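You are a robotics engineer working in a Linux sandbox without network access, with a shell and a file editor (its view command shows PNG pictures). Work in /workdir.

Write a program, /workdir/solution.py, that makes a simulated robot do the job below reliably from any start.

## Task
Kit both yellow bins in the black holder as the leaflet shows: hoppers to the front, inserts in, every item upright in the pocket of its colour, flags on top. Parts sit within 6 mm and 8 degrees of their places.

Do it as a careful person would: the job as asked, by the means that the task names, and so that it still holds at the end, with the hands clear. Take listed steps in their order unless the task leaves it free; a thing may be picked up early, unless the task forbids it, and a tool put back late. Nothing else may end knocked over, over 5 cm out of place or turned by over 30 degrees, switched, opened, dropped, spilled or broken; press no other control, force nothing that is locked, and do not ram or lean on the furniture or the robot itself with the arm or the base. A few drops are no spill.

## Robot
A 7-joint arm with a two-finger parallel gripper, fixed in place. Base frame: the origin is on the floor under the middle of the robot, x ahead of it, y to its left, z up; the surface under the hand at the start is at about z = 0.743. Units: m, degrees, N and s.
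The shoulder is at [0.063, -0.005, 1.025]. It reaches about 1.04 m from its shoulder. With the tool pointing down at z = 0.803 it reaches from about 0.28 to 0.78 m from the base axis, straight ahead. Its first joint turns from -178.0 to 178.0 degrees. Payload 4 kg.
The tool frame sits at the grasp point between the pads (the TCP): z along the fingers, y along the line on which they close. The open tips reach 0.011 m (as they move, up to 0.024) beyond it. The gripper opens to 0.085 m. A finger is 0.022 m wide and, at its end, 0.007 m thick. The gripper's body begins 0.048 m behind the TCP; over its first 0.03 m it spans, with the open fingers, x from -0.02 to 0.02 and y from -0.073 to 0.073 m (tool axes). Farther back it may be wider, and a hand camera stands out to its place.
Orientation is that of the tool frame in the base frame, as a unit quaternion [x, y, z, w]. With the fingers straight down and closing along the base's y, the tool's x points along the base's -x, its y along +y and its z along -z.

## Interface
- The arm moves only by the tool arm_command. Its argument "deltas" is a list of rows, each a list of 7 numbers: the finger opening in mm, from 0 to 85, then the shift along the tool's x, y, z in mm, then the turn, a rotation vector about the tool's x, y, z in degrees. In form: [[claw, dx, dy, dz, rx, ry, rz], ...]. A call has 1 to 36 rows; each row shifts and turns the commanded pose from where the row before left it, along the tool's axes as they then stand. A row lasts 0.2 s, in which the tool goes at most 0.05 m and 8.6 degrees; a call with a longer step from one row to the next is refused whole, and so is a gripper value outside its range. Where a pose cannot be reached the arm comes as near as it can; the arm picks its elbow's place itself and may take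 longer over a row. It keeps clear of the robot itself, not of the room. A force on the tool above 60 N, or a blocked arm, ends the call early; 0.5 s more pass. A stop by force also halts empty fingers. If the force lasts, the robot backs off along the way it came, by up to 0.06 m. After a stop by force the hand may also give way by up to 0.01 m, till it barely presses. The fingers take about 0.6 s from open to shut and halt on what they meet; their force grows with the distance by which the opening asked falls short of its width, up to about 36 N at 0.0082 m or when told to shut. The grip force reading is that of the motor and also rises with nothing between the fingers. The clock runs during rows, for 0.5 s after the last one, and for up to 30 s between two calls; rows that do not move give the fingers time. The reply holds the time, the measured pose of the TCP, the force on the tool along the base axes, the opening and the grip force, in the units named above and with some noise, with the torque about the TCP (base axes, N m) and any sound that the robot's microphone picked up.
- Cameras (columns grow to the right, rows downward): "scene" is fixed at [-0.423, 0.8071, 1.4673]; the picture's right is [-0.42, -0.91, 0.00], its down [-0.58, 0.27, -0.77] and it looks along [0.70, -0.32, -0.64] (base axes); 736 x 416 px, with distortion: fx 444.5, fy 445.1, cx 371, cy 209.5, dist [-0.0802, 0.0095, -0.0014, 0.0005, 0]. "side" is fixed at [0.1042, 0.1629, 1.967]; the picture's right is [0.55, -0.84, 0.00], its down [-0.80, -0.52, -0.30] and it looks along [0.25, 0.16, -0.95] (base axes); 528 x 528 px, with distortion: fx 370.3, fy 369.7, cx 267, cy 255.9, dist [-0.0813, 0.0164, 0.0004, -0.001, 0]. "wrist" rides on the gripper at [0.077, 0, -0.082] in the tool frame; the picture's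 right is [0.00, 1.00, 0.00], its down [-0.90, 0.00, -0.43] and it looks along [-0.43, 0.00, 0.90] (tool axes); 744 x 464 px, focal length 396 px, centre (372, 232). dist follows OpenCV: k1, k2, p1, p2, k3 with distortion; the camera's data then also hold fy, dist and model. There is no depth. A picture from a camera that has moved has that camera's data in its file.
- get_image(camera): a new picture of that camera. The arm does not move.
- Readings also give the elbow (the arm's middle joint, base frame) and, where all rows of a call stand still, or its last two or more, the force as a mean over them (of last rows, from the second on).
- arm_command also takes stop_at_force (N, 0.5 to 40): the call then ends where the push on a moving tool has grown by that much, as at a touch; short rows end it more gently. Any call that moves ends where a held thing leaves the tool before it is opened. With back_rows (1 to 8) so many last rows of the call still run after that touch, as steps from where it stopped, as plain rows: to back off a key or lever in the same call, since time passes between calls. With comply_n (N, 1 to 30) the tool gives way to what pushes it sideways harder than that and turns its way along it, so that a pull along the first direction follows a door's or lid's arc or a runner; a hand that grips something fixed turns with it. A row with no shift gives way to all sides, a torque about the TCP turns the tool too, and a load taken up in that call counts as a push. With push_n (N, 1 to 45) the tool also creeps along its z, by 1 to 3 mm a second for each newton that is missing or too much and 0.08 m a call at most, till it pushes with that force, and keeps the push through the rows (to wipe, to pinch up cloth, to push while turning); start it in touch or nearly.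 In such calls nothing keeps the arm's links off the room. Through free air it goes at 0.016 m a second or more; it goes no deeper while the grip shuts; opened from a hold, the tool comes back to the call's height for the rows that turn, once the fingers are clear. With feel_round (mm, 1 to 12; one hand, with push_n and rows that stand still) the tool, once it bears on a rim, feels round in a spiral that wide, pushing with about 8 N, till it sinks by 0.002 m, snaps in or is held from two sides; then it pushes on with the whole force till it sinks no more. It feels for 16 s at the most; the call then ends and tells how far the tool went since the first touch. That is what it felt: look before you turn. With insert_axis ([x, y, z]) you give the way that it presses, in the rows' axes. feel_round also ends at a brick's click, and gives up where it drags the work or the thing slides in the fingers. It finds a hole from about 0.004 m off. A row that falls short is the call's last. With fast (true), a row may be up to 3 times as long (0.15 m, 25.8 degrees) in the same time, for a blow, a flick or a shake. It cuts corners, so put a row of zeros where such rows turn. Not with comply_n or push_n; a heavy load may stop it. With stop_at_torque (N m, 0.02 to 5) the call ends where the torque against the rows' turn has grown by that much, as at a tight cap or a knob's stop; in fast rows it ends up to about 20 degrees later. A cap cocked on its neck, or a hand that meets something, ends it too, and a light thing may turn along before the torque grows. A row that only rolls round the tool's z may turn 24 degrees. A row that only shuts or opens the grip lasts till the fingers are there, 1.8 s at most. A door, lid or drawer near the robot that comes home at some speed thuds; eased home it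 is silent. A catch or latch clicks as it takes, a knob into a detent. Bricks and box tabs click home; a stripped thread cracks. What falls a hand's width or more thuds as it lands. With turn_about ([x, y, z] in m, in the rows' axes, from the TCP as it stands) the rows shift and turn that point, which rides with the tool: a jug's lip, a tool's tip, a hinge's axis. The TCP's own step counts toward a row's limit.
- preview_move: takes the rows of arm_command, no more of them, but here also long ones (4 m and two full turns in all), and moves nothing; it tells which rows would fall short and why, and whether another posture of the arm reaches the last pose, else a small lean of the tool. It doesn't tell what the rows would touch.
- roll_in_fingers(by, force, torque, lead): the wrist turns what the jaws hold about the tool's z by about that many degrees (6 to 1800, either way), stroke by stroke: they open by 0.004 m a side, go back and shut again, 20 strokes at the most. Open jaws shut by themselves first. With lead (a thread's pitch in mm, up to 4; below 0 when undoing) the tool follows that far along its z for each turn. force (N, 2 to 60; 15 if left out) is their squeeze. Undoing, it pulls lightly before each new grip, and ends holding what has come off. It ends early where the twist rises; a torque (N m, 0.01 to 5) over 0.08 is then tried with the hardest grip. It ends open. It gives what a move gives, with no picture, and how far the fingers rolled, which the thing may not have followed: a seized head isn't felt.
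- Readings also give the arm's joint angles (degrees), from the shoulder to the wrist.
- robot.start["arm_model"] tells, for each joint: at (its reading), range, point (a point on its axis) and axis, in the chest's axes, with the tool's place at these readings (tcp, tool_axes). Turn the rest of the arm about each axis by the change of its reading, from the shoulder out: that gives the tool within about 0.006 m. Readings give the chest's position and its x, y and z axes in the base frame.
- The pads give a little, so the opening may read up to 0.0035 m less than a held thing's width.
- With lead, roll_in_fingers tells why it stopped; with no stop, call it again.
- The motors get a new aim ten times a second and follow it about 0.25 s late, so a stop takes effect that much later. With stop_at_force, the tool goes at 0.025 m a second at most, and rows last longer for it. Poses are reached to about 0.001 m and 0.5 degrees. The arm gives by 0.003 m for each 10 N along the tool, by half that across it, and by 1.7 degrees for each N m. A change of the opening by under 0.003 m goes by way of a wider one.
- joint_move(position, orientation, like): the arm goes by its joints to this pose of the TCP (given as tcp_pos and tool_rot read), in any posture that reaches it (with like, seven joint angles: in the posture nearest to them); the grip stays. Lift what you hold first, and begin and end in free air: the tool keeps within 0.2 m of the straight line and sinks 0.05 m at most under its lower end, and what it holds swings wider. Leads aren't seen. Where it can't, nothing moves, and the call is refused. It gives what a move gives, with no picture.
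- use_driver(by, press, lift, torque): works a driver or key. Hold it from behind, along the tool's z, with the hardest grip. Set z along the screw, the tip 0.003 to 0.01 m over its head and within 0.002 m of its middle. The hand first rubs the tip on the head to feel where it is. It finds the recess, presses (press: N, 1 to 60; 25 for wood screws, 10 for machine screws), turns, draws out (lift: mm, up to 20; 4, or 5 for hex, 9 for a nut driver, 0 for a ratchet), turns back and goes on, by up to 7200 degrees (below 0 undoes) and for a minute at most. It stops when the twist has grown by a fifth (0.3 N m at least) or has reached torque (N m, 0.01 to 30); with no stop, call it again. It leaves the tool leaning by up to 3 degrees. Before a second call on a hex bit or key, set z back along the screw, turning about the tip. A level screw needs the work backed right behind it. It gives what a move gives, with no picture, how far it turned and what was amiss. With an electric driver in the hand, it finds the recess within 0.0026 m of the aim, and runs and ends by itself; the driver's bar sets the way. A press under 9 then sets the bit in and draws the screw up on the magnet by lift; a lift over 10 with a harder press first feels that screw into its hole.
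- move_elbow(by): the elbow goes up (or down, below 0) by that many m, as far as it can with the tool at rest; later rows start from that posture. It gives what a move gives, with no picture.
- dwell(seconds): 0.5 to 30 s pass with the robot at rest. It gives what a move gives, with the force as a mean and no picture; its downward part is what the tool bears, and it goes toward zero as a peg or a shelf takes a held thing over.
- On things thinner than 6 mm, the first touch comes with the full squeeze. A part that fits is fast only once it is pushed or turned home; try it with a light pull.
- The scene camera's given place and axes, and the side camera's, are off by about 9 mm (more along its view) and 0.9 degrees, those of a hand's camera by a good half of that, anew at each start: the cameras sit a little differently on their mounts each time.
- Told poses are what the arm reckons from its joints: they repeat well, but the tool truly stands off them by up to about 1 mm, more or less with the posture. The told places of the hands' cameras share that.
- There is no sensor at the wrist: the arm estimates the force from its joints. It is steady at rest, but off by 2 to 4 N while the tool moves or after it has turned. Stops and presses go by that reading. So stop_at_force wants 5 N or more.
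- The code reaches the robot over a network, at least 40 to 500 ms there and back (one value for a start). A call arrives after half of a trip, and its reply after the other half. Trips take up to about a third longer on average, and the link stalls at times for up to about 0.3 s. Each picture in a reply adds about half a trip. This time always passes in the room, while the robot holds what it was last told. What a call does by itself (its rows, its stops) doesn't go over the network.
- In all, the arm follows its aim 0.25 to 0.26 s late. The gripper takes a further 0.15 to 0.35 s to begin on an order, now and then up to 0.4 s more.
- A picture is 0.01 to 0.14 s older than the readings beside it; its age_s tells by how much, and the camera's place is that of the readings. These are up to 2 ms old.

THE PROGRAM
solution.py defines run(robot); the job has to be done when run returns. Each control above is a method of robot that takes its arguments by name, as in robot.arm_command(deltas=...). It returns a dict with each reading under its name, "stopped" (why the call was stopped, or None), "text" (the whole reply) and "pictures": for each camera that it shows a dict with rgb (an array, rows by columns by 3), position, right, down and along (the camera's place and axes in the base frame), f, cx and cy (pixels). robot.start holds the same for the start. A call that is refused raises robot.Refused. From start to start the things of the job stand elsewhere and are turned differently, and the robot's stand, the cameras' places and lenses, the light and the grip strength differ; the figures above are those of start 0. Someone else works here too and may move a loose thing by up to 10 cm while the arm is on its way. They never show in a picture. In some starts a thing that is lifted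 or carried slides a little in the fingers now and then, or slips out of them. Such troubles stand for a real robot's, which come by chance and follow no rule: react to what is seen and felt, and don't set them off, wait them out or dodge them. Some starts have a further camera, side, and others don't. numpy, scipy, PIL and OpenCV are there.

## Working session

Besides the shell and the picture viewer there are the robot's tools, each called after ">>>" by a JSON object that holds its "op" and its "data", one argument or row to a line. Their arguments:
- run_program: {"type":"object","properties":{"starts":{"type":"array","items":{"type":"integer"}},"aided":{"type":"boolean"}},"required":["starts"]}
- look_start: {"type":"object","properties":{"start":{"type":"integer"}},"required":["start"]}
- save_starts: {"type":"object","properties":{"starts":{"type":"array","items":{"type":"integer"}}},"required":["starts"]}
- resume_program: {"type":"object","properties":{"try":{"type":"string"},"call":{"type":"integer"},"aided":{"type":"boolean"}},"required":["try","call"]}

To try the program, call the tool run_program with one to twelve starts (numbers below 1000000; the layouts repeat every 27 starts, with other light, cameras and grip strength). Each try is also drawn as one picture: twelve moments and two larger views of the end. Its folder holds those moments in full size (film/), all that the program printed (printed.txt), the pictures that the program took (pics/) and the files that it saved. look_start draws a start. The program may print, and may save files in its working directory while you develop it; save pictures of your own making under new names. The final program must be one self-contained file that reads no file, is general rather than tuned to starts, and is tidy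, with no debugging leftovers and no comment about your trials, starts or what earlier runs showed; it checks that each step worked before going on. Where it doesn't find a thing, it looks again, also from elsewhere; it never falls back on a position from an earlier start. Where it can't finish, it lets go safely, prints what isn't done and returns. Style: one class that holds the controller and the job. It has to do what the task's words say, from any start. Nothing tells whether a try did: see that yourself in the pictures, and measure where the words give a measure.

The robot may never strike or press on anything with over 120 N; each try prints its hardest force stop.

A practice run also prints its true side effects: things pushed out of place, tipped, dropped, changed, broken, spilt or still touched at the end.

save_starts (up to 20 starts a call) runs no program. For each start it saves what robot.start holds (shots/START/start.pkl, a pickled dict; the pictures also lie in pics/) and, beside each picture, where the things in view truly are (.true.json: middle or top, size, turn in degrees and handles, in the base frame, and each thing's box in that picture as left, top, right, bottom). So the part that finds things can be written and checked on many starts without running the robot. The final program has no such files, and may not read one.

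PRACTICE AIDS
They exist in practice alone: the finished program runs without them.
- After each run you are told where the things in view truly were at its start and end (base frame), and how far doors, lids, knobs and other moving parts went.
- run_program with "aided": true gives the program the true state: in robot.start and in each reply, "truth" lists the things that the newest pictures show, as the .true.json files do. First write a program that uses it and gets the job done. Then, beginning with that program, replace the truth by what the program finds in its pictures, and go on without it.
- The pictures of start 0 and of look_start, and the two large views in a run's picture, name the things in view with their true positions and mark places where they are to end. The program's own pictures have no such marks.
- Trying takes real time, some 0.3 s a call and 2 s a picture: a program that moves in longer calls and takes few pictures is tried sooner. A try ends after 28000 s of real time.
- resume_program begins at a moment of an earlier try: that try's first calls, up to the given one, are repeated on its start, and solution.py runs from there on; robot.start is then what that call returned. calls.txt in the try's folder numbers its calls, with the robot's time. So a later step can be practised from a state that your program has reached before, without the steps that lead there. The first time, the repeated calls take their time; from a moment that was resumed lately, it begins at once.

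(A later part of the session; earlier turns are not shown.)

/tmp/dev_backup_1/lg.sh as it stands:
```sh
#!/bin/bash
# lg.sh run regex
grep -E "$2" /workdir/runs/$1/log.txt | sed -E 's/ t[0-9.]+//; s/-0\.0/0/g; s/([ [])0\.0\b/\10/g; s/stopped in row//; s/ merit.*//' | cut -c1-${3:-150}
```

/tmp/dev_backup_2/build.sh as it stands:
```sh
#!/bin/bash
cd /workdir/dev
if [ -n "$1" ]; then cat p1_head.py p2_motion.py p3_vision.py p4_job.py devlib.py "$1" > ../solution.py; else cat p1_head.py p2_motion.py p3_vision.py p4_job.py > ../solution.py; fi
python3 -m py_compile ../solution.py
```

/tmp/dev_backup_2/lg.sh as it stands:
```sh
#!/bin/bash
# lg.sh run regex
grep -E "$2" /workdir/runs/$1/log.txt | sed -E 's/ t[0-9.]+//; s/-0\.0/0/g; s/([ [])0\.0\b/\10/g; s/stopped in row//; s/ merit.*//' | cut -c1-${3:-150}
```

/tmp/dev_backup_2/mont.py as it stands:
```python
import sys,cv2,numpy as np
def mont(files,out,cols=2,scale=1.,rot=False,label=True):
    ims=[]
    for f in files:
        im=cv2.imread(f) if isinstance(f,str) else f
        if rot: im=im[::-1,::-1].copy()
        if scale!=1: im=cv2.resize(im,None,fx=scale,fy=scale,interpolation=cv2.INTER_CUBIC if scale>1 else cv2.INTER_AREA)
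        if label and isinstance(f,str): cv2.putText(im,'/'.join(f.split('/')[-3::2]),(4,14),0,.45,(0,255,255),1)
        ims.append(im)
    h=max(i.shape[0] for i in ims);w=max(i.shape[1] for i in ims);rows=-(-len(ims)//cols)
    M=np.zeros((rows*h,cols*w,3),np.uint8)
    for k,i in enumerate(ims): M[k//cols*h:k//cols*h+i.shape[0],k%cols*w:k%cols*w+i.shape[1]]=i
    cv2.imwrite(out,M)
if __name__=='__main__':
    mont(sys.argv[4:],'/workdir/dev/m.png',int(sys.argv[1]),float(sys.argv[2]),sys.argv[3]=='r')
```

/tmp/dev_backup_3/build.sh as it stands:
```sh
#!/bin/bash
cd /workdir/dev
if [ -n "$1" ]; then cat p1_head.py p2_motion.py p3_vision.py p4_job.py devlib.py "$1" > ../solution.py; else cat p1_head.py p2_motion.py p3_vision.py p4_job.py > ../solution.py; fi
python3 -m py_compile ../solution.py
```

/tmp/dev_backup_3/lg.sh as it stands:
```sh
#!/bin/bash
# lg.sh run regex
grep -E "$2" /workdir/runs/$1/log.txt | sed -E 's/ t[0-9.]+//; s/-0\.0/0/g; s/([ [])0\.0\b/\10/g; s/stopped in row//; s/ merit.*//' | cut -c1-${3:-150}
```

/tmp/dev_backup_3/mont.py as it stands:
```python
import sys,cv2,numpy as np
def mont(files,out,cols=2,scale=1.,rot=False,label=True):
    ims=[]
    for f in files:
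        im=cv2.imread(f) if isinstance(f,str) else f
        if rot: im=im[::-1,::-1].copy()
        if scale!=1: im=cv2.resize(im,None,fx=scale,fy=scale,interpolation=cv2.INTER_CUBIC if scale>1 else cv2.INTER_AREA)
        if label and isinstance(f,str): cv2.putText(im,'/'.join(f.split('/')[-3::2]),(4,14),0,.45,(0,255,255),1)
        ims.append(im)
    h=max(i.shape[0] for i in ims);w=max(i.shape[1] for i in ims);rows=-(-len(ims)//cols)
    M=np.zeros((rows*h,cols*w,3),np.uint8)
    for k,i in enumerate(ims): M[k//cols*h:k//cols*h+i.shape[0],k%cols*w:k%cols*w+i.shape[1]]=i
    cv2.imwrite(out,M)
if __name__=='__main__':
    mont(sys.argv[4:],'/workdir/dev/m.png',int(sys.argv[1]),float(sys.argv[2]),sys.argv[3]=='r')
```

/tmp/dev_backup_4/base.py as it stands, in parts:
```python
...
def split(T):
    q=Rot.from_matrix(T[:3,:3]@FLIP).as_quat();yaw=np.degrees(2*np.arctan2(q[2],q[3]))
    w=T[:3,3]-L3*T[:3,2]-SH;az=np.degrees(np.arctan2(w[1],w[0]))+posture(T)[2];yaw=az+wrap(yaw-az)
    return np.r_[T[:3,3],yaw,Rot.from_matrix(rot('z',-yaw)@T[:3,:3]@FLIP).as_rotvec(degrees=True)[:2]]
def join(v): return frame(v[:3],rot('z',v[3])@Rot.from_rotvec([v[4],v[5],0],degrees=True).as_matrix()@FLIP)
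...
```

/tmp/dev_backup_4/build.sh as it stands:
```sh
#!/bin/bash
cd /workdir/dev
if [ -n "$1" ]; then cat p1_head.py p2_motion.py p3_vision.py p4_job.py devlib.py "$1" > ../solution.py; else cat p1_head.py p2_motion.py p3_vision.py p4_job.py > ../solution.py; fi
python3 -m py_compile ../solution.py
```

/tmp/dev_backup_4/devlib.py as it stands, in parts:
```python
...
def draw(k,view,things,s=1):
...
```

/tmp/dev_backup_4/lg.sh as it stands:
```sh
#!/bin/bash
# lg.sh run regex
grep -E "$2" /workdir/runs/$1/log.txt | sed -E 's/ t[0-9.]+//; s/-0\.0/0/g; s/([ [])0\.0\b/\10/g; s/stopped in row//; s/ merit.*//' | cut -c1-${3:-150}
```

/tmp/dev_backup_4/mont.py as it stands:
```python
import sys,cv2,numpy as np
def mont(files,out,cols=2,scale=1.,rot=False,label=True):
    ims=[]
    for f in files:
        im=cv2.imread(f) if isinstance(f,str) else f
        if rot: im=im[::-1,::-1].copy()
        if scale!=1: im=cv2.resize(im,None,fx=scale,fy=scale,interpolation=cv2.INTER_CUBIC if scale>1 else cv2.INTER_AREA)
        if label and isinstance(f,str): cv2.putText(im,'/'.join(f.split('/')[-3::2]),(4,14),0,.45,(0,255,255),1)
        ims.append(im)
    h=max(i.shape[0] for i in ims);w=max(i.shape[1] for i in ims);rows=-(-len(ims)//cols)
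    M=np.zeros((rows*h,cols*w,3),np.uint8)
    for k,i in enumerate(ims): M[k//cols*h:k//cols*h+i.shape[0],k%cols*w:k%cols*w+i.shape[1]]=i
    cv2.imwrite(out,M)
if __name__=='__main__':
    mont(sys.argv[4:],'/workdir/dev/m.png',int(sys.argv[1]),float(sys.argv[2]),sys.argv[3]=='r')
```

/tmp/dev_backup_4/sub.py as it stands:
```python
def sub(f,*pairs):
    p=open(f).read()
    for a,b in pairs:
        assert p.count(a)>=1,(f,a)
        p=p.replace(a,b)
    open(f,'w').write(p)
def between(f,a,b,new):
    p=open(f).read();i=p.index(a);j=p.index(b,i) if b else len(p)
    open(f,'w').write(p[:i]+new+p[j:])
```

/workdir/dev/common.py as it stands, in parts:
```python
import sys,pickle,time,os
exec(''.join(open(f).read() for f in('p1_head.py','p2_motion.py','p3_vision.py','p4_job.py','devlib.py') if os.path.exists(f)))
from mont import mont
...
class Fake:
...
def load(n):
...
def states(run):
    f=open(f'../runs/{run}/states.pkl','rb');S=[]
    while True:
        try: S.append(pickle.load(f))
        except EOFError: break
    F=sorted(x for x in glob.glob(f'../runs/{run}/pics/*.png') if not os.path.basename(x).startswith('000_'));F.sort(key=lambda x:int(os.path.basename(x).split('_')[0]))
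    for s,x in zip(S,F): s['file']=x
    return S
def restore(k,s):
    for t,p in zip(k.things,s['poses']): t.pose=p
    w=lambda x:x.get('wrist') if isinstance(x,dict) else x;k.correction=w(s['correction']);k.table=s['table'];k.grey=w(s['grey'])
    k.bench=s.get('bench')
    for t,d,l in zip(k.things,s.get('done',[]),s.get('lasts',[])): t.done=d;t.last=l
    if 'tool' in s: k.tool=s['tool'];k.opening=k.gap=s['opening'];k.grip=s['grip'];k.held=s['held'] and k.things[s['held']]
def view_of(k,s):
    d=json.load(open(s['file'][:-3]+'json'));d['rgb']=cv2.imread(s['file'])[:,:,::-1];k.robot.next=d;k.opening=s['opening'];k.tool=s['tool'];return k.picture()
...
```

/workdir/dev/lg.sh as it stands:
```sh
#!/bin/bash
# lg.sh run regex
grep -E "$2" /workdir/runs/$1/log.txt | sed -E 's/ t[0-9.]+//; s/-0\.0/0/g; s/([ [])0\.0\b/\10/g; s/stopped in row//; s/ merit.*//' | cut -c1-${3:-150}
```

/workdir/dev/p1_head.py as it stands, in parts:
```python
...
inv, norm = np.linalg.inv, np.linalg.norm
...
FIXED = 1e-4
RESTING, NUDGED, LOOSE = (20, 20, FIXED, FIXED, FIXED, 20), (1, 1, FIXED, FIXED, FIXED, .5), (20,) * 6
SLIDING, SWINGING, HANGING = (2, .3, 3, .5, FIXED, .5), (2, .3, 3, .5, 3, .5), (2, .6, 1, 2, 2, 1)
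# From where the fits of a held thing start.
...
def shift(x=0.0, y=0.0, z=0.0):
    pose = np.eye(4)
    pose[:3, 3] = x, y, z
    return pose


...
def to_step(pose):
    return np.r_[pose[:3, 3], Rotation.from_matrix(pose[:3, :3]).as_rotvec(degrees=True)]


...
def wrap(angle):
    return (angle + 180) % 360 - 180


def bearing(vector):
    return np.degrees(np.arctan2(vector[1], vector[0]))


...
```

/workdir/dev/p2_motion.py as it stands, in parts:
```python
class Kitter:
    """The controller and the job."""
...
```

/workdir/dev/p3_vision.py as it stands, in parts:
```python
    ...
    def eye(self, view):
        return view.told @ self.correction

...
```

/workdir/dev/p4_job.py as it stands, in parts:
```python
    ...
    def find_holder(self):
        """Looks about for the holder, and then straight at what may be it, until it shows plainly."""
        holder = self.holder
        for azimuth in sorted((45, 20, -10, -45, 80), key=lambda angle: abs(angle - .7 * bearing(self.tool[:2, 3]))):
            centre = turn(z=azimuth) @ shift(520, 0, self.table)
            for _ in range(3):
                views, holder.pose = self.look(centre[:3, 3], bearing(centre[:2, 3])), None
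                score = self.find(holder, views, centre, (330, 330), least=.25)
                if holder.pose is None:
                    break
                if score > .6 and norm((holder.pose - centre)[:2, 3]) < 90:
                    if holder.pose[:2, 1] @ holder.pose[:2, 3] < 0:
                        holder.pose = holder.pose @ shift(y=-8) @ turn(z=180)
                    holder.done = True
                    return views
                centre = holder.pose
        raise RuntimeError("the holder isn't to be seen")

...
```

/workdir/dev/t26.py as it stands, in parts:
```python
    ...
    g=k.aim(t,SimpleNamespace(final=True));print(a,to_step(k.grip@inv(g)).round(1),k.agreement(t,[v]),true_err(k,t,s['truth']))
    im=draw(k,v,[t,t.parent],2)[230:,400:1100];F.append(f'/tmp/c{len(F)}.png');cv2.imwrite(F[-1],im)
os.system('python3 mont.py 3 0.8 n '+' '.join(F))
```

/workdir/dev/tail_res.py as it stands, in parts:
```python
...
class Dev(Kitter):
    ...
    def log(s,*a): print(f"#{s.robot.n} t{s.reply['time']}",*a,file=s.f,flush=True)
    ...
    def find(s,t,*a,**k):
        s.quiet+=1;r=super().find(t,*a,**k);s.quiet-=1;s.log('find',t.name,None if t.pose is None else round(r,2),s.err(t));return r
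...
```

>>> {"op": "resume_program", "data": {
  "try": "020_start29",
  "call": 77,
  "aided": true
}}

```text
start 29: the program ran to its end; ended at 361 s after 49 calls; force stops 0; side effects: none; picture: runs/022_start29/film.png
truly, at the start (base frame, m): pocket insert middle [0.309, 0.467, 0.802], turned 45.0 degrees; kit bin middle [0.097, 0.611, 0.803], turned 122.0 degrees; chain spray can middle [0.64, 0.385, 0.804], turned -109.0 degrees; grease cartridge middle [0.577, 0.314, 0.806], turned 100.0 degrees; threadlocker bottle middle [0.663, -0.143, 0.801], turned -60.0 degrees; oil bottle middle [0.197, 0.331, 0.801], turned -44.0 degrees; sensor carton middle [0.629, -0.005, 0.799], turned -48.0 degrees; fuse carton middle [0.301, 0.31, 0.799], turned -170.0 degrees; kit flag middle [0.447, 0.56, 0.767], turned -23.0 degrees; pocket insert middle [0.736, 0.028, 0.802], turned 40.0 degrees; kit bin middle [0.878, -0.171, 0.803], turned 151.0 degrees; safety pin carton middle [0.718, -0.13, 0.799], turned -43.0 degrees; shim carton middle [0.264, 0.377, 0.799], turned 54.0 degrees; floor anchor middle [0.563, -0.038, 0.811], turned -54.0 degrees; floor anchor middle [0.599, -0.086, 0.811], turned -51.0 degrees; resin cartridge middle [0.233, 0.252, 0.806], turned 10.0 degrees
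truly, at the end (base frame, m): pocket insert middle [0.309, 0.467, 0.802], turned 45.0 degrees; kit bin middle [0.417, 0.255, 0.809], turned 135.0 degrees; chain spray can middle [0.64, 0.385, 0.804], turned -109.0 degrees; grease cartridge middle [0.622, 0.31, 0.806], turned 95.0 degrees; threadlocker bottle middle [0.663, -0.143, 0.801], turned -60.0 degrees; oil bottle middle [0.197, 0.331, 0.801], turned -44.0 degrees; sensor carton middle [0.629, -0.005, 0.799], turned -48.0 degrees; fuse carton middle [0.301, 0.31, 0.799], turned -170.0 degrees; kit flag middle [0.447, 0.56, 0.767], turned -23.0 degrees; pocket insert middle [0.736, 0.028, 0.802], turned 40.0 degrees; kit bin middle [0.539, 0.133, 0.809], turned 134.0 degrees; safety pin carton middle [0.718, -0.13, 0.799], turned -43.0 degrees; shim carton middle [0.264, 0.377, 0.799], turned 54.0 degrees; floor anchor middle [0.563, -0.038, 0.811], turned -54.0 degrees; floor anchor middle [0.599, -0.086, 0.811], turned -51.0 degrees; resin cartridge middle [0.233, 0.252, 0.806], turned 10.0 degrees
```

```bash
cd /workdir/dev && ./lg.sh 022_start29 'PICK|aim|False|shows yel|fingers|SAY|LOSE' 150 | tail -24
```

```text
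#1 fingers 85.0 85.2 0.2 
#9 PICK yellow bin tilt 20 at [-69. -12.] w 11 depth 0 cant 20 z 120 lean 0 final False
#10 fingers 39.0 39.3 0 
#17 fingers 1 12.8 31.0 
#21 aim yellow bin 0.72 moved [-0.6 0.2 0.2 0.1 0.2 0] err [0.5 -1.3 -0.2 -0.3 0.8 0]
#23 aim yellow bin 0.8 moved [-0.7 0.2 0 0.1 0.2 0] err [1.0 -1.8 -0.6 -0.3 0.5 1.0]
#26 fingers 28.0 28.1 0 
#29 fit shows yellow bin 0.81 moved [-1.2 0.5 0 0 0 0.2] err [-0.6 0 0.6 0.2 0 0]
#29 PICK yellow bin tilt 20 at [-66. -12.] w 11 depth 0 cant 0 z 121 lean 0 final True
#30 fingers 29.0 29.2 0.1 
#37 fingers 1 11.2 30.3 
#41 aim yellow bin 0.79 moved [0 0.5 0.4 0.2 -0.2 0.2] err [0.1 -0.6 -0.2 0.1 1.5 1.0]
#43 aim yellow bin 0.8 moved [-0.1 0.5 0.3 0.2 -0.1 0.2] err [-0.7 -0.9 -0.3 0.2 0.5 0]
#46 fingers 18.0 17.7 0 
#49 fit shows yellow bin 0.8 moved [0.6 -0.7 0 0 0 -0.5] err [-0.9 -1.0 0.6 0.5 0 0]
```

```bash
cd /workdir/dev && ./build.sh tail_log.py
```

```text
(no output)
```

>>> {"op": "run_program", "data": {
  "starts": [19,22,23,24,25,26,42,44],
  "aided": true
}}

```text
start 19: the program ran to its end; ended at 42 s after 23 calls; force stops 0; side effects: none; picture: runs/023_start19/film.png
truly, at the start (base frame, m): pocket insert middle [0.167, 0.609, 0.802], turned 45.0 degrees; kit bin middle [-0.009, 0.796, 0.803], turned 118.0 degrees; chain spray can middle [0.247, 0.818, 0.804], turned 142.0 degrees; grease cartridge middle [0.493, 0.156, 0.806], turned 43.0 degrees; threadlocker bottle middle [0.486, 0.021, 0.801], turned -67.0 degrees; oil bottle middle [0.024, 0.494, 0.801], turned -15.0 degrees; sensor carton middle [0.585, 0.02, 0.799], turned 65.0 degrees; fuse carton middle [0.125, 0.485, 0.799], turned 166.0 degrees; kit flag middle [0.304, 0.655, 0.767], turned -44.0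 degrees; pocket insert middle [0.607, 0.177, 0.802], turned 43.0 degrees; kit bin middle [0.761, -0.032, 0.803], turned 150.0 degrees; safety pin carton middle [0.545, 0.067, 0.799], turned -67.0 degrees; shim carton middle [0.075, 0.408, 0.799], turned 128.0 degrees; floor anchor middle [0.395, 0.1, 0.811], turned -50.0 degrees; floor anchor middle [0.435, 0.055, 0.811], turned -47.0 degrees; resin cartridge middle [0.161, 0.427, 0.806], turned -138.0 degrees
truly, at the end (base frame, m): pocket insert middle [0.167, 0.609, 0.802], turned 45.0 degrees; kit bin middle [-0.009, 0.796, 0.803], turned 118.0 degrees; chain spray can middle [0.247, 0.818, 0.804], turned 142.0 degrees; grease cartridge middle [0.493, 0.156, 0.806], turned 43.0 degrees; threadlocker bottle middle [0.486, 0.021, 0.801], turned -67.0 degrees; oil bottle middle [0.024, 0.494, 0.801], turned -15.0 degrees; sensor carton middle [0.585, 0.02, 0.799], turned 65.0 degrees; fuse carton middle [0.125, 0.485, 0.799], turned 166.0 degrees; kit flag middle [0.304, 0.655, 0.767], turned -44.0 degrees; pocket insert middle [0.607, 0.177, 0.802], turned 43.0 degrees; kit bin middle [0.761, -0.032, 0.803], turned 150.0 degrees; safety pin carton middle [0.545, 0.067, 0.799], turned -67.0 degrees; shim carton middle [0.075, 0.408, 0.799], turned 128.0 degrees; floor anchor middle [0.395, 0.1, 0.811], turned -50.0 degrees; floor anchor middle [0.435, 0.055, 0.811], turned -47.0 degrees; resin cartridge middle [0.161, 0.427, 0.806], turned -138.0 degrees
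Stopping: the holder isn't to be seen
Not done: yellow bin, yellow bin, white insert, blue insert, purple bottle, teal bottle, red cartridge, blue can, green carton, black carton, steel anchor, steel anchor, white cartridge, orange can, brown carton, pink carton, red flag, green flag

start 22: the program ran to its end; ended at 44 s after 23 calls; force stops 0; side effects: none; picture: runs/023_start22/film.png
truly, at the start (base frame, m): pocket insert middle [0.238, 0.538, 0.802], turned 45.0 degrees; kit bin middle [0.053, 0.701, 0.803], turned 126.0 degrees; chain spray can middle [0.475, 0.572, 0.804], turned 103.0 degrees; grease cartridge middle [0.348, 0.116, 0.806], turned 115.0 degrees; threadlocker bottle middle [0.564, -0.084, 0.801], turned -34.0 degrees; oil bottle middle [0.114, 0.426, 0.801], turned -73.0 degrees; sensor carton middle [0.692, 0.293, 0.799], turned 8.0 degrees; fuse carton middle [0.141, 0.476, 0.799], turned -15.0 degrees; kit flag middle [0.376, 0.613, 0.767], turned -45.0 degrees; pocket insert middle [0.665, 0.098, 0.802], turned 42.0 degrees; kit bin middle [0.823, -0.107, 0.803], turned 115.0 degrees; safety pin carton middle [0.64, -0.019, 0.799], turned -27.0 degrees; shim carton middle [0.211, 0.389, 0.799], turned -148.0 degrees; floor anchor middle [0.486, 0.027, 0.811], turned -33.0 degrees; floor anchor middle [0.537, -0.005, 0.811], turned -30.0 degrees; resin cartridge middle [0.161, 0.334, 0.806], turned -73.0 degrees
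truly, at the end (base frame, m): pocket insert middle [0.238, 0.538, 0.802], turned 45.0 degrees; kit bin middle [0.053, 0.701, 0.803], turned 126.0 degrees; chain spray can middle [0.475, 0.572, 0.804], turned 103.0 degrees; grease cartridge middle [0.348, 0.116, 0.806], turned 115.0 degrees; threadlocker bottle middle [0.564, -0.084, 0.801], turned -34.0 degrees; oil bottle middle [0.114, 0.426, 0.801], turned -73.0 degrees; sensor carton middle [0.692, 0.293, 0.799], turned 8.0 degrees; fuse carton middle [0.141, 0.476, 0.799], turned -15.0 degrees; kit flag middle [0.376, 0.613, 0.767], turned -45.0 degrees; pocket insert middle [0.665, 0.098, 0.802], turned 42.0 degrees; kit bin middle [0.823, -0.107, 0.803], turned 115.0 degrees; safety pin carton middle [0.64, -0.019, 0.799], turned -27.0 degrees; shim carton middle [0.211, 0.389, 0.799], turned -148.0 degrees; floor anchor middle [0.486, 0.027, 0.811], turned -33.0 degrees; floor anchor middle [0.537, -0.005, 0.811], turned -30.0 degrees; resin cartridge middle [0.161, 0.334, 0.806], turned -73.0 degrees
Stopping: the holder isn't to be seen
Not done: yellow bin, yellow bin, white insert, blue insert, purple bottle, teal bottle, red cartridge, blue can, green carton, black carton, steel anchor, steel anchor, white cartridge, orange can, brown carton, pink carton, red flag, green flag

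start 23: the program ran to its end; ended at 46 s after 23 calls; force stops 0; side effects: none; picture: runs/023_start23/film.png
truly, at the start (base frame, m): pocket insert middle [0.586, 0.253, 0.802], turned 6.0 degrees; kit bin middle [0.587, 0.525, 0.803], turned -102.0 degrees; chain spray can middle [0.446, 0.301, 0.804], turned -4.0 degrees; grease cartridge middle [0.729, -0.093, 0.806], turned 170.0 degrees; threadlocker bottle middle [0.412, -0.447, 0.801], turned -84.0 degrees; oil bottle middle [0.422, 0.241, 0.801], turned -109.0 degrees; sensor carton middle [0.465, -0.435, 0.799], turned -89.0 degrees; fuse carton middle [0.704, 0.034, 0.799], turned -100.0 degrees; kit flag middle [0.705, 0.222, 0.767], turned -96.0 degrees; pocket insert middle [0.598, -0.358, 0.802], turned -7.0 degrees; kit bin middle [0.583, -0.603, 0.803], turned 67.0 degrees; safety pin carton middle [0.769, -0.214, 0.799], turned 122.0 degrees; shim carton middle [0.397, 0.38, 0.799], turned -35.0 degrees; floor anchor middle [0.472, -0.303, 0.811], turned -90.0 degrees; floor anchor middle [0.473, -0.363, 0.811], turned -87.0 degrees; resin cartridge middle [0.46, 0.173, 0.806], turned 28.0 degrees
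truly, at the end (base frame, m): pocket insert middle [0.586, 0.253, 0.802], turned 6.0 degrees; kit bin middle [0.587, 0.525, 0.803], turned -102.0 degrees; chain spray can middle [0.446, 0.301, 0.804], turned -4.0 degrees; grease cartridge middle [0.729, -0.093, 0.806], turned 170.0 degrees; threadlocker bottle middle [0.412, -0.447, 0.801], turned -84.0 degrees; oil bottle middle [0.422, 0.241, 0.801], turned -109.0 degrees; sensor carton middle [0.465, -0.435, 0.799], turned -89.0 degrees; fuse carton middle [0.704, 0.034, 0.799], turned -100.0 degrees; kit flag middle [0.705, 0.222, 0.767], turned -96.0 degrees; pocket insert middle [0.598, -0.358, 0.802], turned -7.0 degrees; kit bin middle [0.583, -0.603, 0.803], turned 67.0 degrees; safety pin carton middle [0.769, -0.214, 0.799], turned 122.0 degrees; shim carton middle [0.397, 0.38, 0.799], turned -35.0 degrees; floor anchor middle [0.472, -0.303, 0.811], turned -90.0 degrees; floor anchor middle [0.473, -0.363, 0.811], turned -87.0 degrees; resin cartridge middle [0.46, 0.173, 0.806], turned 28.0 degrees
Stopping: the holder isn't to be seen
Not done: yellow bin, yellow bin, white insert, blue insert, purple bottle, teal bottle, red cartridge, blue can, green carton, black carton, steel anchor, steel anchor, white cartridge, orange can, brown carton, pink carton, red flag, green flag

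start 24: the program ran to its end; ended at 53 s after 24 calls; force stops 0; side effects: none; picture: runs/023_start24/film.png
truly, at the start (base frame, m): pocket insert middle [0.219, 0.621, 0.802], turned 49.0 degrees; kit bin middle [0.047, 0.765, 0.803], turned 141.0 degrees; chain spray can middle [0.492, 0.52, 0.804], turned -46.0 degrees; grease cartridge middle [0.556, 0.138, 0.806], turned -75.0 degrees; threadlocker bottle middle [0.687, 0.022, 0.801], turned -64.0 degrees; oil bottle middle [0.102, 0.446, 0.801], turned -52.0 degrees; sensor carton middle [0.62, 0.077, 0.799], turned -37.0 degrees; fuse carton middle [0.137, 0.525, 0.799], turned -68.0 degrees; kit flag middle [0.45, 0.657, 0.767], turned -80.0 degrees; pocket insert middle [0.682, 0.171, 0.802], turned 44.0 degrees; kit bin middle [0.789, -0.052, 0.803], turned 135.0 degrees; safety pin carton middle [0.62, -0.034, 0.799], turned 60.0 degrees; shim carton middle [0.068, 0.496, 0.799], turned -107.0 degrees; floor anchor middle [0.502, 0.094, 0.811], turned -60.0 degrees; floor anchor middle [0.533, 0.043, 0.811], turned -57.0 degrees; resin cartridge middle [0.18, 0.443, 0.806], turned -173.0 degrees
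truly, at the end (base frame, m): pocket insert middle [0.219, 0.621, 0.802], turned 49.0 degrees; kit bin middle [0.047, 0.765, 0.803], turned 141.0 degrees; chain spray can middle [0.492, 0.52, 0.804], turned -46.0 degrees; grease cartridge middle [0.556, 0.138, 0.806], turned -75.0 degrees; threadlocker bottle middle [0.687, 0.022, 0.801], turned -64.0 degrees; oil bottle middle [0.102, 0.446, 0.801], turned -52.0 degrees; sensor carton middle [0.62, 0.077, 0.799], turned -37.0 degrees; fuse carton middle [0.137, 0.525, 0.799], turned -68.0 degrees; kit flag middle [0.45, 0.657, 0.767], turned -80.0 degrees; pocket insert middle [0.682, 0.171, 0.802], turned 44.0 degrees; kit bin middle [0.789, -0.052, 0.803], turned 135.0 degrees; safety pin carton middle [0.62, -0.034, 0.799], turned 60.0 degrees; shim carton middle [0.068, 0.496, 0.799], turned -107.0 degrees; floor anchor middle [0.502, 0.094, 0.811], turned -60.0 degrees; floor anchor middle [0.533, 0.043, 0.811], turned -57.0 degrees; resin cartridge middle [0.18, 0.443, 0.806], turned -173.0 degrees
Stopping: the holder isn't to be seen
Not done: yellow bin, yellow bin, white insert, blue insert, purple bottle, teal bottle, red cartridge, blue can, green carton, black carton, steel anchor, steel anchor, white cartridge, orange can, brown carton, pink carton, red flag, green flag

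start 25: the program ran to its end; ended at 1014 s after 446 calls; force stops 0; side effects: none; picture: runs/023_start25/film.png
truly, at the start (base frame, m): pocket insert middle [0.273, 0.502, 0.802], turned 45.0 degrees; kit bin middle [0.072, 0.661, 0.803], turned -22.0 degrees; chain spray can middle [0.449, 0.487, 0.804], turned 170.0 degrees; grease cartridge middle [0.6, 0.33, 0.806], turned 110.0 degrees; threadlocker bottle middle [0.606, -0.109, 0.801], turned -15.0 degrees; oil bottle middle [0.198, 0.293, 0.801], turned -43.0 degrees; sensor carton middle [0.593, -0.006, 0.799], turned 166.0 degrees; fuse carton middle [0.168, 0.43, 0.799], turned -82.0 degrees; kit flag middle [0.414, 0.594, 0.767], turned -27.0 degrees; pocket insert middle [0.717, 0.076, 0.802], turned 40.0 degrees; kit bin middle [0.884, -0.07, 0.803], turned 140.0 degrees; safety pin carton middle [0.659, -0.144, 0.799], turned 131.0 degrees; shim carton middle [0.113, 0.394, 0.799], turned 142.0 degrees; floor anchor middle [0.508, -0.021, 0.811], turned -39.0 degrees; floor anchor middle [0.555, -0.058, 0.811], turned -36.0 degrees; resin cartridge middle [0.238, 0.34, 0.806], turned -71.0 degrees
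truly, at the end (base frame, m): pocket insert middle [0.39, 0.297, 0.812], turned -45.0 degrees; kit bin middle [0.381, 0.289, 0.809], turned 135.0 degrees; chain spray can middle [0.416, 0.363, 0.818], turned -108.0 degrees; grease cartridge middle [0.455, 0.324, 0.82], turned 36.0 degrees; threadlocker bottle middle [0.364, 0.322, 0.815], turned 138.0 degrees; oil bottle middle [0.416, 0.27, 0.815], turned -150.0 degrees; sensor carton middle [0.324, 0.268, 0.813], turned -45.0 degrees; fuse carton middle [0.364, 0.23, 0.813], turned 135.0 degrees; kit flag middle [0.39, 0.297, 0.88], turned -45.0 degrees; pocket insert middle [0.514, 0.175, 0.812], turned -46.0 degrees; kit bin middle [0.505, 0.168, 0.809], turned 135.0 degrees; safety pin carton middle [0.541, 0.24, 0.813], turned 135.0 degrees; shim carton middle [0.58, 0.201, 0.813], turned -46.0 degrees; floor anchor middle [0.487, 0.201, 0.819], turned -85.0 degrees; floor anchor middle [0.539, 0.148, 0.819], turned -66.0 degrees; resin cartridge middle [0.447, 0.148, 0.82], turned 159.0 degrees
white insert: slipped out of the fingers
brown carton: slipped out of the fingers
Both kits are complete.

start 26: the program ran to its end; ended at 906 s after 430 calls; force stops 0; side effects: none; picture: runs/023_start26/film.png
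truly, at the start (base frame, m): pocket insert middle [0.202, 0.644, 0.802], turned 45.0 degrees; kit bin middle [0.076, 0.847, 0.803], turned 143.0 degrees; chain spray can middle [0.139, 0.456, 0.804], turned -109.0 degrees; grease cartridge middle [0.567, 0.398, 0.806], turned -28.0 degrees; threadlocker bottle middle [0.561, 0.002, 0.801], turned -50.0 degrees; oil bottle middle [0.129, 0.542, 0.801], turned -39.0 degrees; sensor carton middle [0.61, 0.114, 0.799], turned -68.0 degrees; fuse carton middle [0.165, 0.366, 0.799], turned -125.0 degrees; kit flag middle [0.306, 0.696, 0.767], turned -45.0 degrees; pocket insert middle [0.651, 0.222, 0.802], turned 45.0 degrees; kit bin middle [0.822, 0.037, 0.803], turned 111.0 degrees; safety pin carton middle [0.517, 0.16, 0.799], turned 171.0 degrees; shim carton middle [0.008, 0.574, 0.799], turned 35.0 degrees; floor anchor middle [0.438, 0.129, 0.811], turned -41.0 degrees; floor anchor middle [0.484, 0.091, 0.811], turned -38.0 degrees; resin cartridge middle [0.221, 0.489, 0.806], turned 148.0 degrees
truly, at the end (base frame, m): pocket insert middle [0.32, 0.437, 0.812], turned -45.0 degrees; kit bin middle [0.312, 0.432, 0.809], turned 135.0 degrees; chain spray can middle [0.346, 0.503, 0.818], turned -49.0 degrees; grease cartridge middle [0.387, 0.464, 0.82], turned 68.0 degrees; threadlocker bottle middle [0.295, 0.463, 0.815], turned 88.0 degrees; oil bottle middle [0.347, 0.41, 0.815], turned 57.0 degrees; sensor carton middle [0.254, 0.408, 0.813], turned 135.0 degrees; fuse carton middle [0.295, 0.37, 0.813], turned -45.0 degrees; kit flag middle [0.321, 0.437, 0.88], turned -45.0 degrees; pocket insert middle [0.442, 0.315, 0.812], turned -45.0 degrees; kit bin middle [0.433, 0.309, 0.809], turned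 135.0 degrees; safety pin carton middle [0.469, 0.381, 0.813], turned 135.0 degrees; shim carton middle [0.509, 0.341, 0.813], turned -45.0 degrees; floor anchor middle [0.417, 0.341, 0.819], turned -109.0 degrees; floor anchor middle [0.468, 0.288, 0.819], turned -93.0 degrees; resin cartridge middle [0.376, 0.288, 0.82], turned -29.0 degrees
Both kits are complete.

start 42: the program ran to its end; ended at 40 s after 24 calls; force stops 0; side effects: none; picture: runs/023_start42/film.png
truly, at the start (base frame, m): pocket insert middle [0.232, 0.535, 0.802], turned 46.0 degrees; kit bin middle [0.046, 0.711, 0.803], turned 154.0 degrees; chain spray can middle [0.212, 0.402, 0.804], turned -53.0 degrees; grease cartridge middle [0.628, 0.349, 0.806], turned -12.0 degrees; threadlocker bottle middle [0.7, -0.041, 0.801], turned -33.0 degrees; oil bottle middle [0.117, 0.399, 0.801], turned -47.0 degrees; sensor carton middle [0.482, 0.032, 0.799], turned -19.0 degrees; fuse carton middle [0.142, 0.444, 0.799], turned -41.0 degrees; kit flag middle [0.364, 0.608, 0.767], turned -43.0 degrees; pocket insert middle [0.704, 0.098, 0.802], turned 47.0 degrees; kit bin middle [0.823, -0.084, 0.803], turned 134.0 degrees; safety pin carton middle [0.515, -0.026, 0.799], turned -161.0 degrees; shim carton middle [0.083, 0.531, 0.799], turned 53.0 degrees; floor anchor middle [0.537, 0.069, 0.811], turned -20.0 degrees; floor anchor middle [0.593, 0.05, 0.811], turned -17.0 degrees; resin cartridge middle [0.158, 0.346, 0.806], turned -138.0 degrees
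truly, at the end (base frame, m): pocket insert middle [0.232, 0.535, 0.802], turned 46.0 degrees; kit bin middle [0.046, 0.711, 0.803], turned 154.0 degrees; chain spray can middle [0.212, 0.402, 0.804], turned -53.0 degrees; grease cartridge middle [0.628, 0.349, 0.806], turned -12.0 degrees; threadlocker bottle middle [0.7, -0.041, 0.801], turned -33.0 degrees; oil bottle middle [0.117, 0.399, 0.801], turned -47.0 degrees; sensor carton middle [0.482, 0.032, 0.799], turned -19.0 degrees; fuse carton middle [0.142, 0.444, 0.799], turned -41.0 degrees; kit flag middle [0.364, 0.608, 0.767], turned -43.0 degrees; pocket insert middle [0.704, 0.098, 0.802], turned 47.0 degrees; kit bin middle [0.823, -0.084, 0.803], turned 134.0 degrees; safety pin carton middle [0.515, -0.026, 0.799], turned -161.0 degrees; shim carton middle [0.083, 0.531, 0.799], turned 53.0 degrees; floor anchor middle [0.537, 0.069, 0.811], turned -20.0 degrees; floor anchor middle [0.593, 0.05, 0.811], turned -17.0 degrees; resin cartridge middle [0.158, 0.346, 0.806], turned -138.0 degrees
Stopping: the holder isn't to be seen
Not done: yellow bin, yellow bin, white insert, blue insert, purple bottle, teal bottle, red cartridge, blue can, green carton, black carton, steel anchor, steel anchor, white cartridge, orange can, brown carton, pink carton, red flag, green flag

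start 44: the program ran to its end; ended at 41 s after 23 calls; force stops 0; side effects: none; picture: runs/023_start44/film.png
truly, at the start (base frame, m): pocket insert middle [0.216, 0.627, 0.802], turned 46.0 degrees; kit bin middle [0.049, 0.786, 0.803], turned 151.0 degrees; chain spray can middle [0.201, 0.469, 0.804], turned 133.0 degrees; grease cartridge middle [0.677, 0.392, 0.806], turned 90.0 degrees; threadlocker bottle middle [0.588, -0.013, 0.801], turned -33.0 degrees; oil bottle middle [0.138, 0.44, 0.801], turned -38.0 degrees; sensor carton middle [0.548, 0.139, 0.799], turned -22.0 degrees; fuse carton middle [0.563, 0.532, 0.799], turned -55.0 degrees; kit flag middle [0.364, 0.657, 0.767], turned -40.0 degrees; pocket insert middle [0.686, 0.179, 0.802], turned 44.0 degrees; kit bin middle [0.871, 0.035, 0.803], turned 154.0 degrees; safety pin carton middle [0.644, 0.021, 0.799], turned -110.0 degrees; shim carton middle [0.02, 0.545, 0.799], turned -137.0 degrees; floor anchor middle [0.503, 0.098, 0.811], turned -54.0 degrees; floor anchor middle [0.54, 0.05, 0.811], turned -51.0 degrees; resin cartridge middle [0.165, 0.535, 0.806], turned 74.0 degrees
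truly, at the end (base frame, m): pocket insert middle [0.216, 0.627, 0.802], turned 46.0 degrees; kit bin middle [0.049, 0.786, 0.803], turned 151.0 degrees; chain spray can middle [0.201, 0.469, 0.804], turned 133.0 degrees; grease cartridge middle [0.677, 0.392, 0.806], turned 90.0 degrees; threadlocker bottle middle [0.588, -0.013, 0.801], turned -33.0 degrees; oil bottle middle [0.138, 0.44, 0.801], turned -38.0 degrees; sensor carton middle [0.548, 0.139, 0.799], turned -22.0 degrees; fuse carton middle [0.563, 0.532, 0.799], turned -55.0 degrees; kit flag middle [0.364, 0.657, 0.767], turned -40.0 degrees; pocket insert middle [0.686, 0.179, 0.802], turned 44.0 degrees; kit bin middle [0.871, 0.035, 0.803], turned 154.0 degrees; safety pin carton middle [0.644, 0.021, 0.799], turned -110.0 degrees; shim carton middle [0.02, 0.545, 0.799], turned -137.0 degrees; floor anchor middle [0.503, 0.098, 0.811], turned -54.0 degrees; floor anchor middle [0.54, 0.05, 0.811], turned -51.0 degrees; resin cartridge middle [0.165, 0.535, 0.806], turned 74.0 degrees
Stopping: the holder isn't to be seen
Not done: yellow bin, yellow bin, white insert, blue insert, purple bottle, teal bottle, red cartridge, blue can, green carton, black carton, steel anchor, steel anchor, white cartridge, orange can, brown carton, pink carton, red flag, green flag
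```

```bash
cd /workdir/dev && for s in 19 22 23 24 25 26 42 44; do grep -h "find black holder" ../runs/023_start$s/log.txt | awk '{printf "%s ",$6}'; echo; done; cat > t20.py <<'E'
from common import *
F=[]
for a in sys.argv[1:]:
    run,i=a.split(':');S=states(run);k=Kitter(Fake(0));restore(k,S[int(i)]);v=view_of(k,S[int(i)]);k.holder.pose=None
    c=k.eye(v);c=shift(*(c[:3,3]+c[:3,2]*(k.table-c[2,3])/c[2,2]))
    print(a,k.find(k.holder,[v],c,(330,330),least=.2),to_step(k.holder.pose).round());F.append(f'/tmp/c{len(F)}.png');cv2.imwrite(F[-1],draw(k,v,[k.holder]))
os.system('python3 mont.py 2 1 n '+' '.join(F))
E
python3 t20.py 023_start19:1 023_start22:1 023_start23:1 023_start44:1
```

```text
0.5 0.53 0.47 0.56 0.52 0.49 None 0.63 0.52 0.52 None 
0.72 0.4 0.52 0.52 0.52 0.35 None 0.29 0.56 0.36 None 
0.37 0.31 0.4 0.61 0.33 0.27 None 0.8 0.41 0.31 None 
0.91 0.58 0.51 None 0.49 0.59 0.43 None 0.81 0.35 0.46 
0.94 
0.72 0.78 
0.53 0.47 0.47 0.32 0.52 0.47 0.72 0.48 0.47 None None 
0.43 0.47 0.47 0.65 0.3 0.36 None 0.8 0.29 0.3 None 
023_start19:1 0.5307692307692308 [339. 341. 743.  -0.  -0. 135.]
023_start22:1 0.42962962962962964 [356. 263. 743.  -0.   0.  45.]
023_start23:1 0.3153846153846154 [518. -66. 743.   0.  -0.  90.]
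023_start44:1 0.4740740740740741 [343. 339. 743.   0.  -0.  45.]
```

View /workdir/dev/m.png

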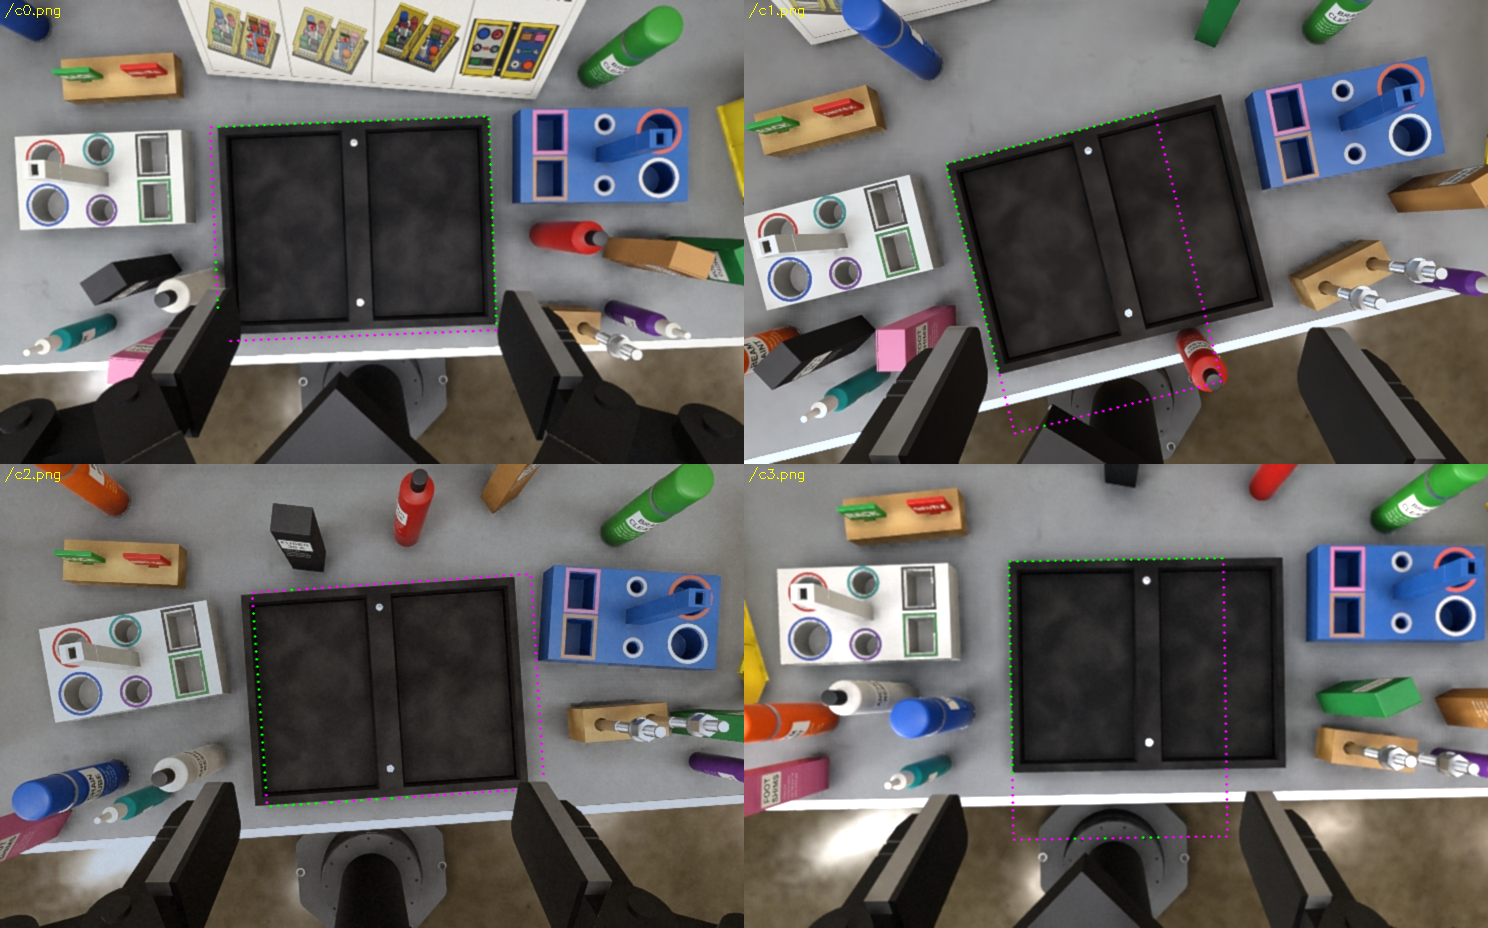

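```bash
cd /workdir/dev && python3 - <<'E'
from sub import *
sub('p4_job.py',('''(330, 330), least=.25)
                if holder.pose is None:
                    break
                if score > .6 and''','''(330, 330), least=.25, spread=LEVEL)
                if holder.pose is None:
                    break
                holder.pose[2, 3] = self.table
                if score > .65 and'''))
sub('p1_head.py',('''RESTING, NUDGED, LOOSE = (20, 20, FIXED, FIXED, FIXED, 20), (1, 1, FIXED, FIXED, FIXED, .5), (20,) * 6
''','''RESTING, NUDGED = (20, 20, FIXED, FIXED, FIXED, 20), (1, 1, FIXED, FIXED, FIXED, .5)
LEVEL, LOOSE = (20, 20, 20, FIXED, FIXED, 20), (20, 20, 20, 20, 20, 20)
'''))
E
cat > t29.py <<'E'
from common import *
for d in sorted(glob.glob('../runs/01[5-9]*')+glob.glob('../runs/02[03]*')):
    run=d[8:]
    if '018' in run: continue
    n=sum('find black holder' in l for l in open(d+'/log.txt'));out=[]
    k=Kitter(Fake(0));restore(k,pickle.load(open(f"layouts/{int(run.split('start')[1])%27}.pkl",'rb')));T=k.holder.pose
    for s in states(run)[:n]:
        restore(k,s);v=view_of(k,s);k.holder.pose=None
        c=k.eye(v);c=shift(*(c[:3,3]+c[:3,2]*(k.table-c[2,3])/c[2,2]))
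        sc=k.find(k.holder,[v],c,(330,330),least=.25,spread=LEVEL);p=k.holder.pose
        ok=p is not None and norm((p-T)[:2,3])<25 and abs(wrap(2*bearing((inv(T)@p)[:2,0])))<6
        out.append('-' if p is None else f"{sc:.2f}{'' if ok else 'BAD'}{'c' if norm((p-c)[:2,3])<90 else ''}")
    print(run.replace('_start','s'),*out,end=' | ')
E
python3 t29.py
```

```text
015s13 0.93 | 015s21 0.93 | 015s3 0.84 | 015s4 0.95c | 015s6 0.95c | 015s8 0.96c | 016s0 0.95c | 016s1 0.91 | 016s10 - 0.95 | 016s5 0.95 0.90 | 016s7 0.94 | 016s9 - 0.92 | 017s1 0.92 | 017s10 - 0.95 | 017s12 0.95 | 017s5 0.93 0.92 | 017s9 - 0.92 | 019s10 - 0.94 | 019s12 0.96 | 019s15 0.89 | 019s17 0.88 | 019s5 0.94 0.91 | 019s9 - 0.92 | 020s14 0.95 | 020s16 0.90 | 020s19 0.44BAD | 020s20 0.94 | 020s29 0.93 | 020s38 0.93 | 023s19 0.95 0.93c 0.90c 0.86c 0.93c 0.90c - 0.88 0.91c 0.93c - | 023s22 0.93 0.96c 0.96c 0.93 0.96c 0.96c - 0.35BAD 0.94c 0.96c - | 023s23 0.95c 0.96c 0.94c 0.95 0.96c 0.96c - 0.90 0.96c 0.96c - | 023s24 0.95 0.94c 0.95c - 0.95c 0.96c 0.95c 0.30BAD 0.89 0.94c 0.93c | 023s25 0.95c | 023s26 0.84 0.95c | 023s42 0.95 0.95c 0.96c - 0.95c 0.96c 0.96 0.95c 0.94c - - | 023s44 0.95c 0.96c 0.96c 0.96 0.96c 0.95c - 0.88 0.96c 0.95c - | 
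```

```bash
cd /workdir/dev && sed -i 's/if score > .65 and/if score > SURE and/' p4_job.py && ./build.sh tail_log.py
```

```text
(no output)
```

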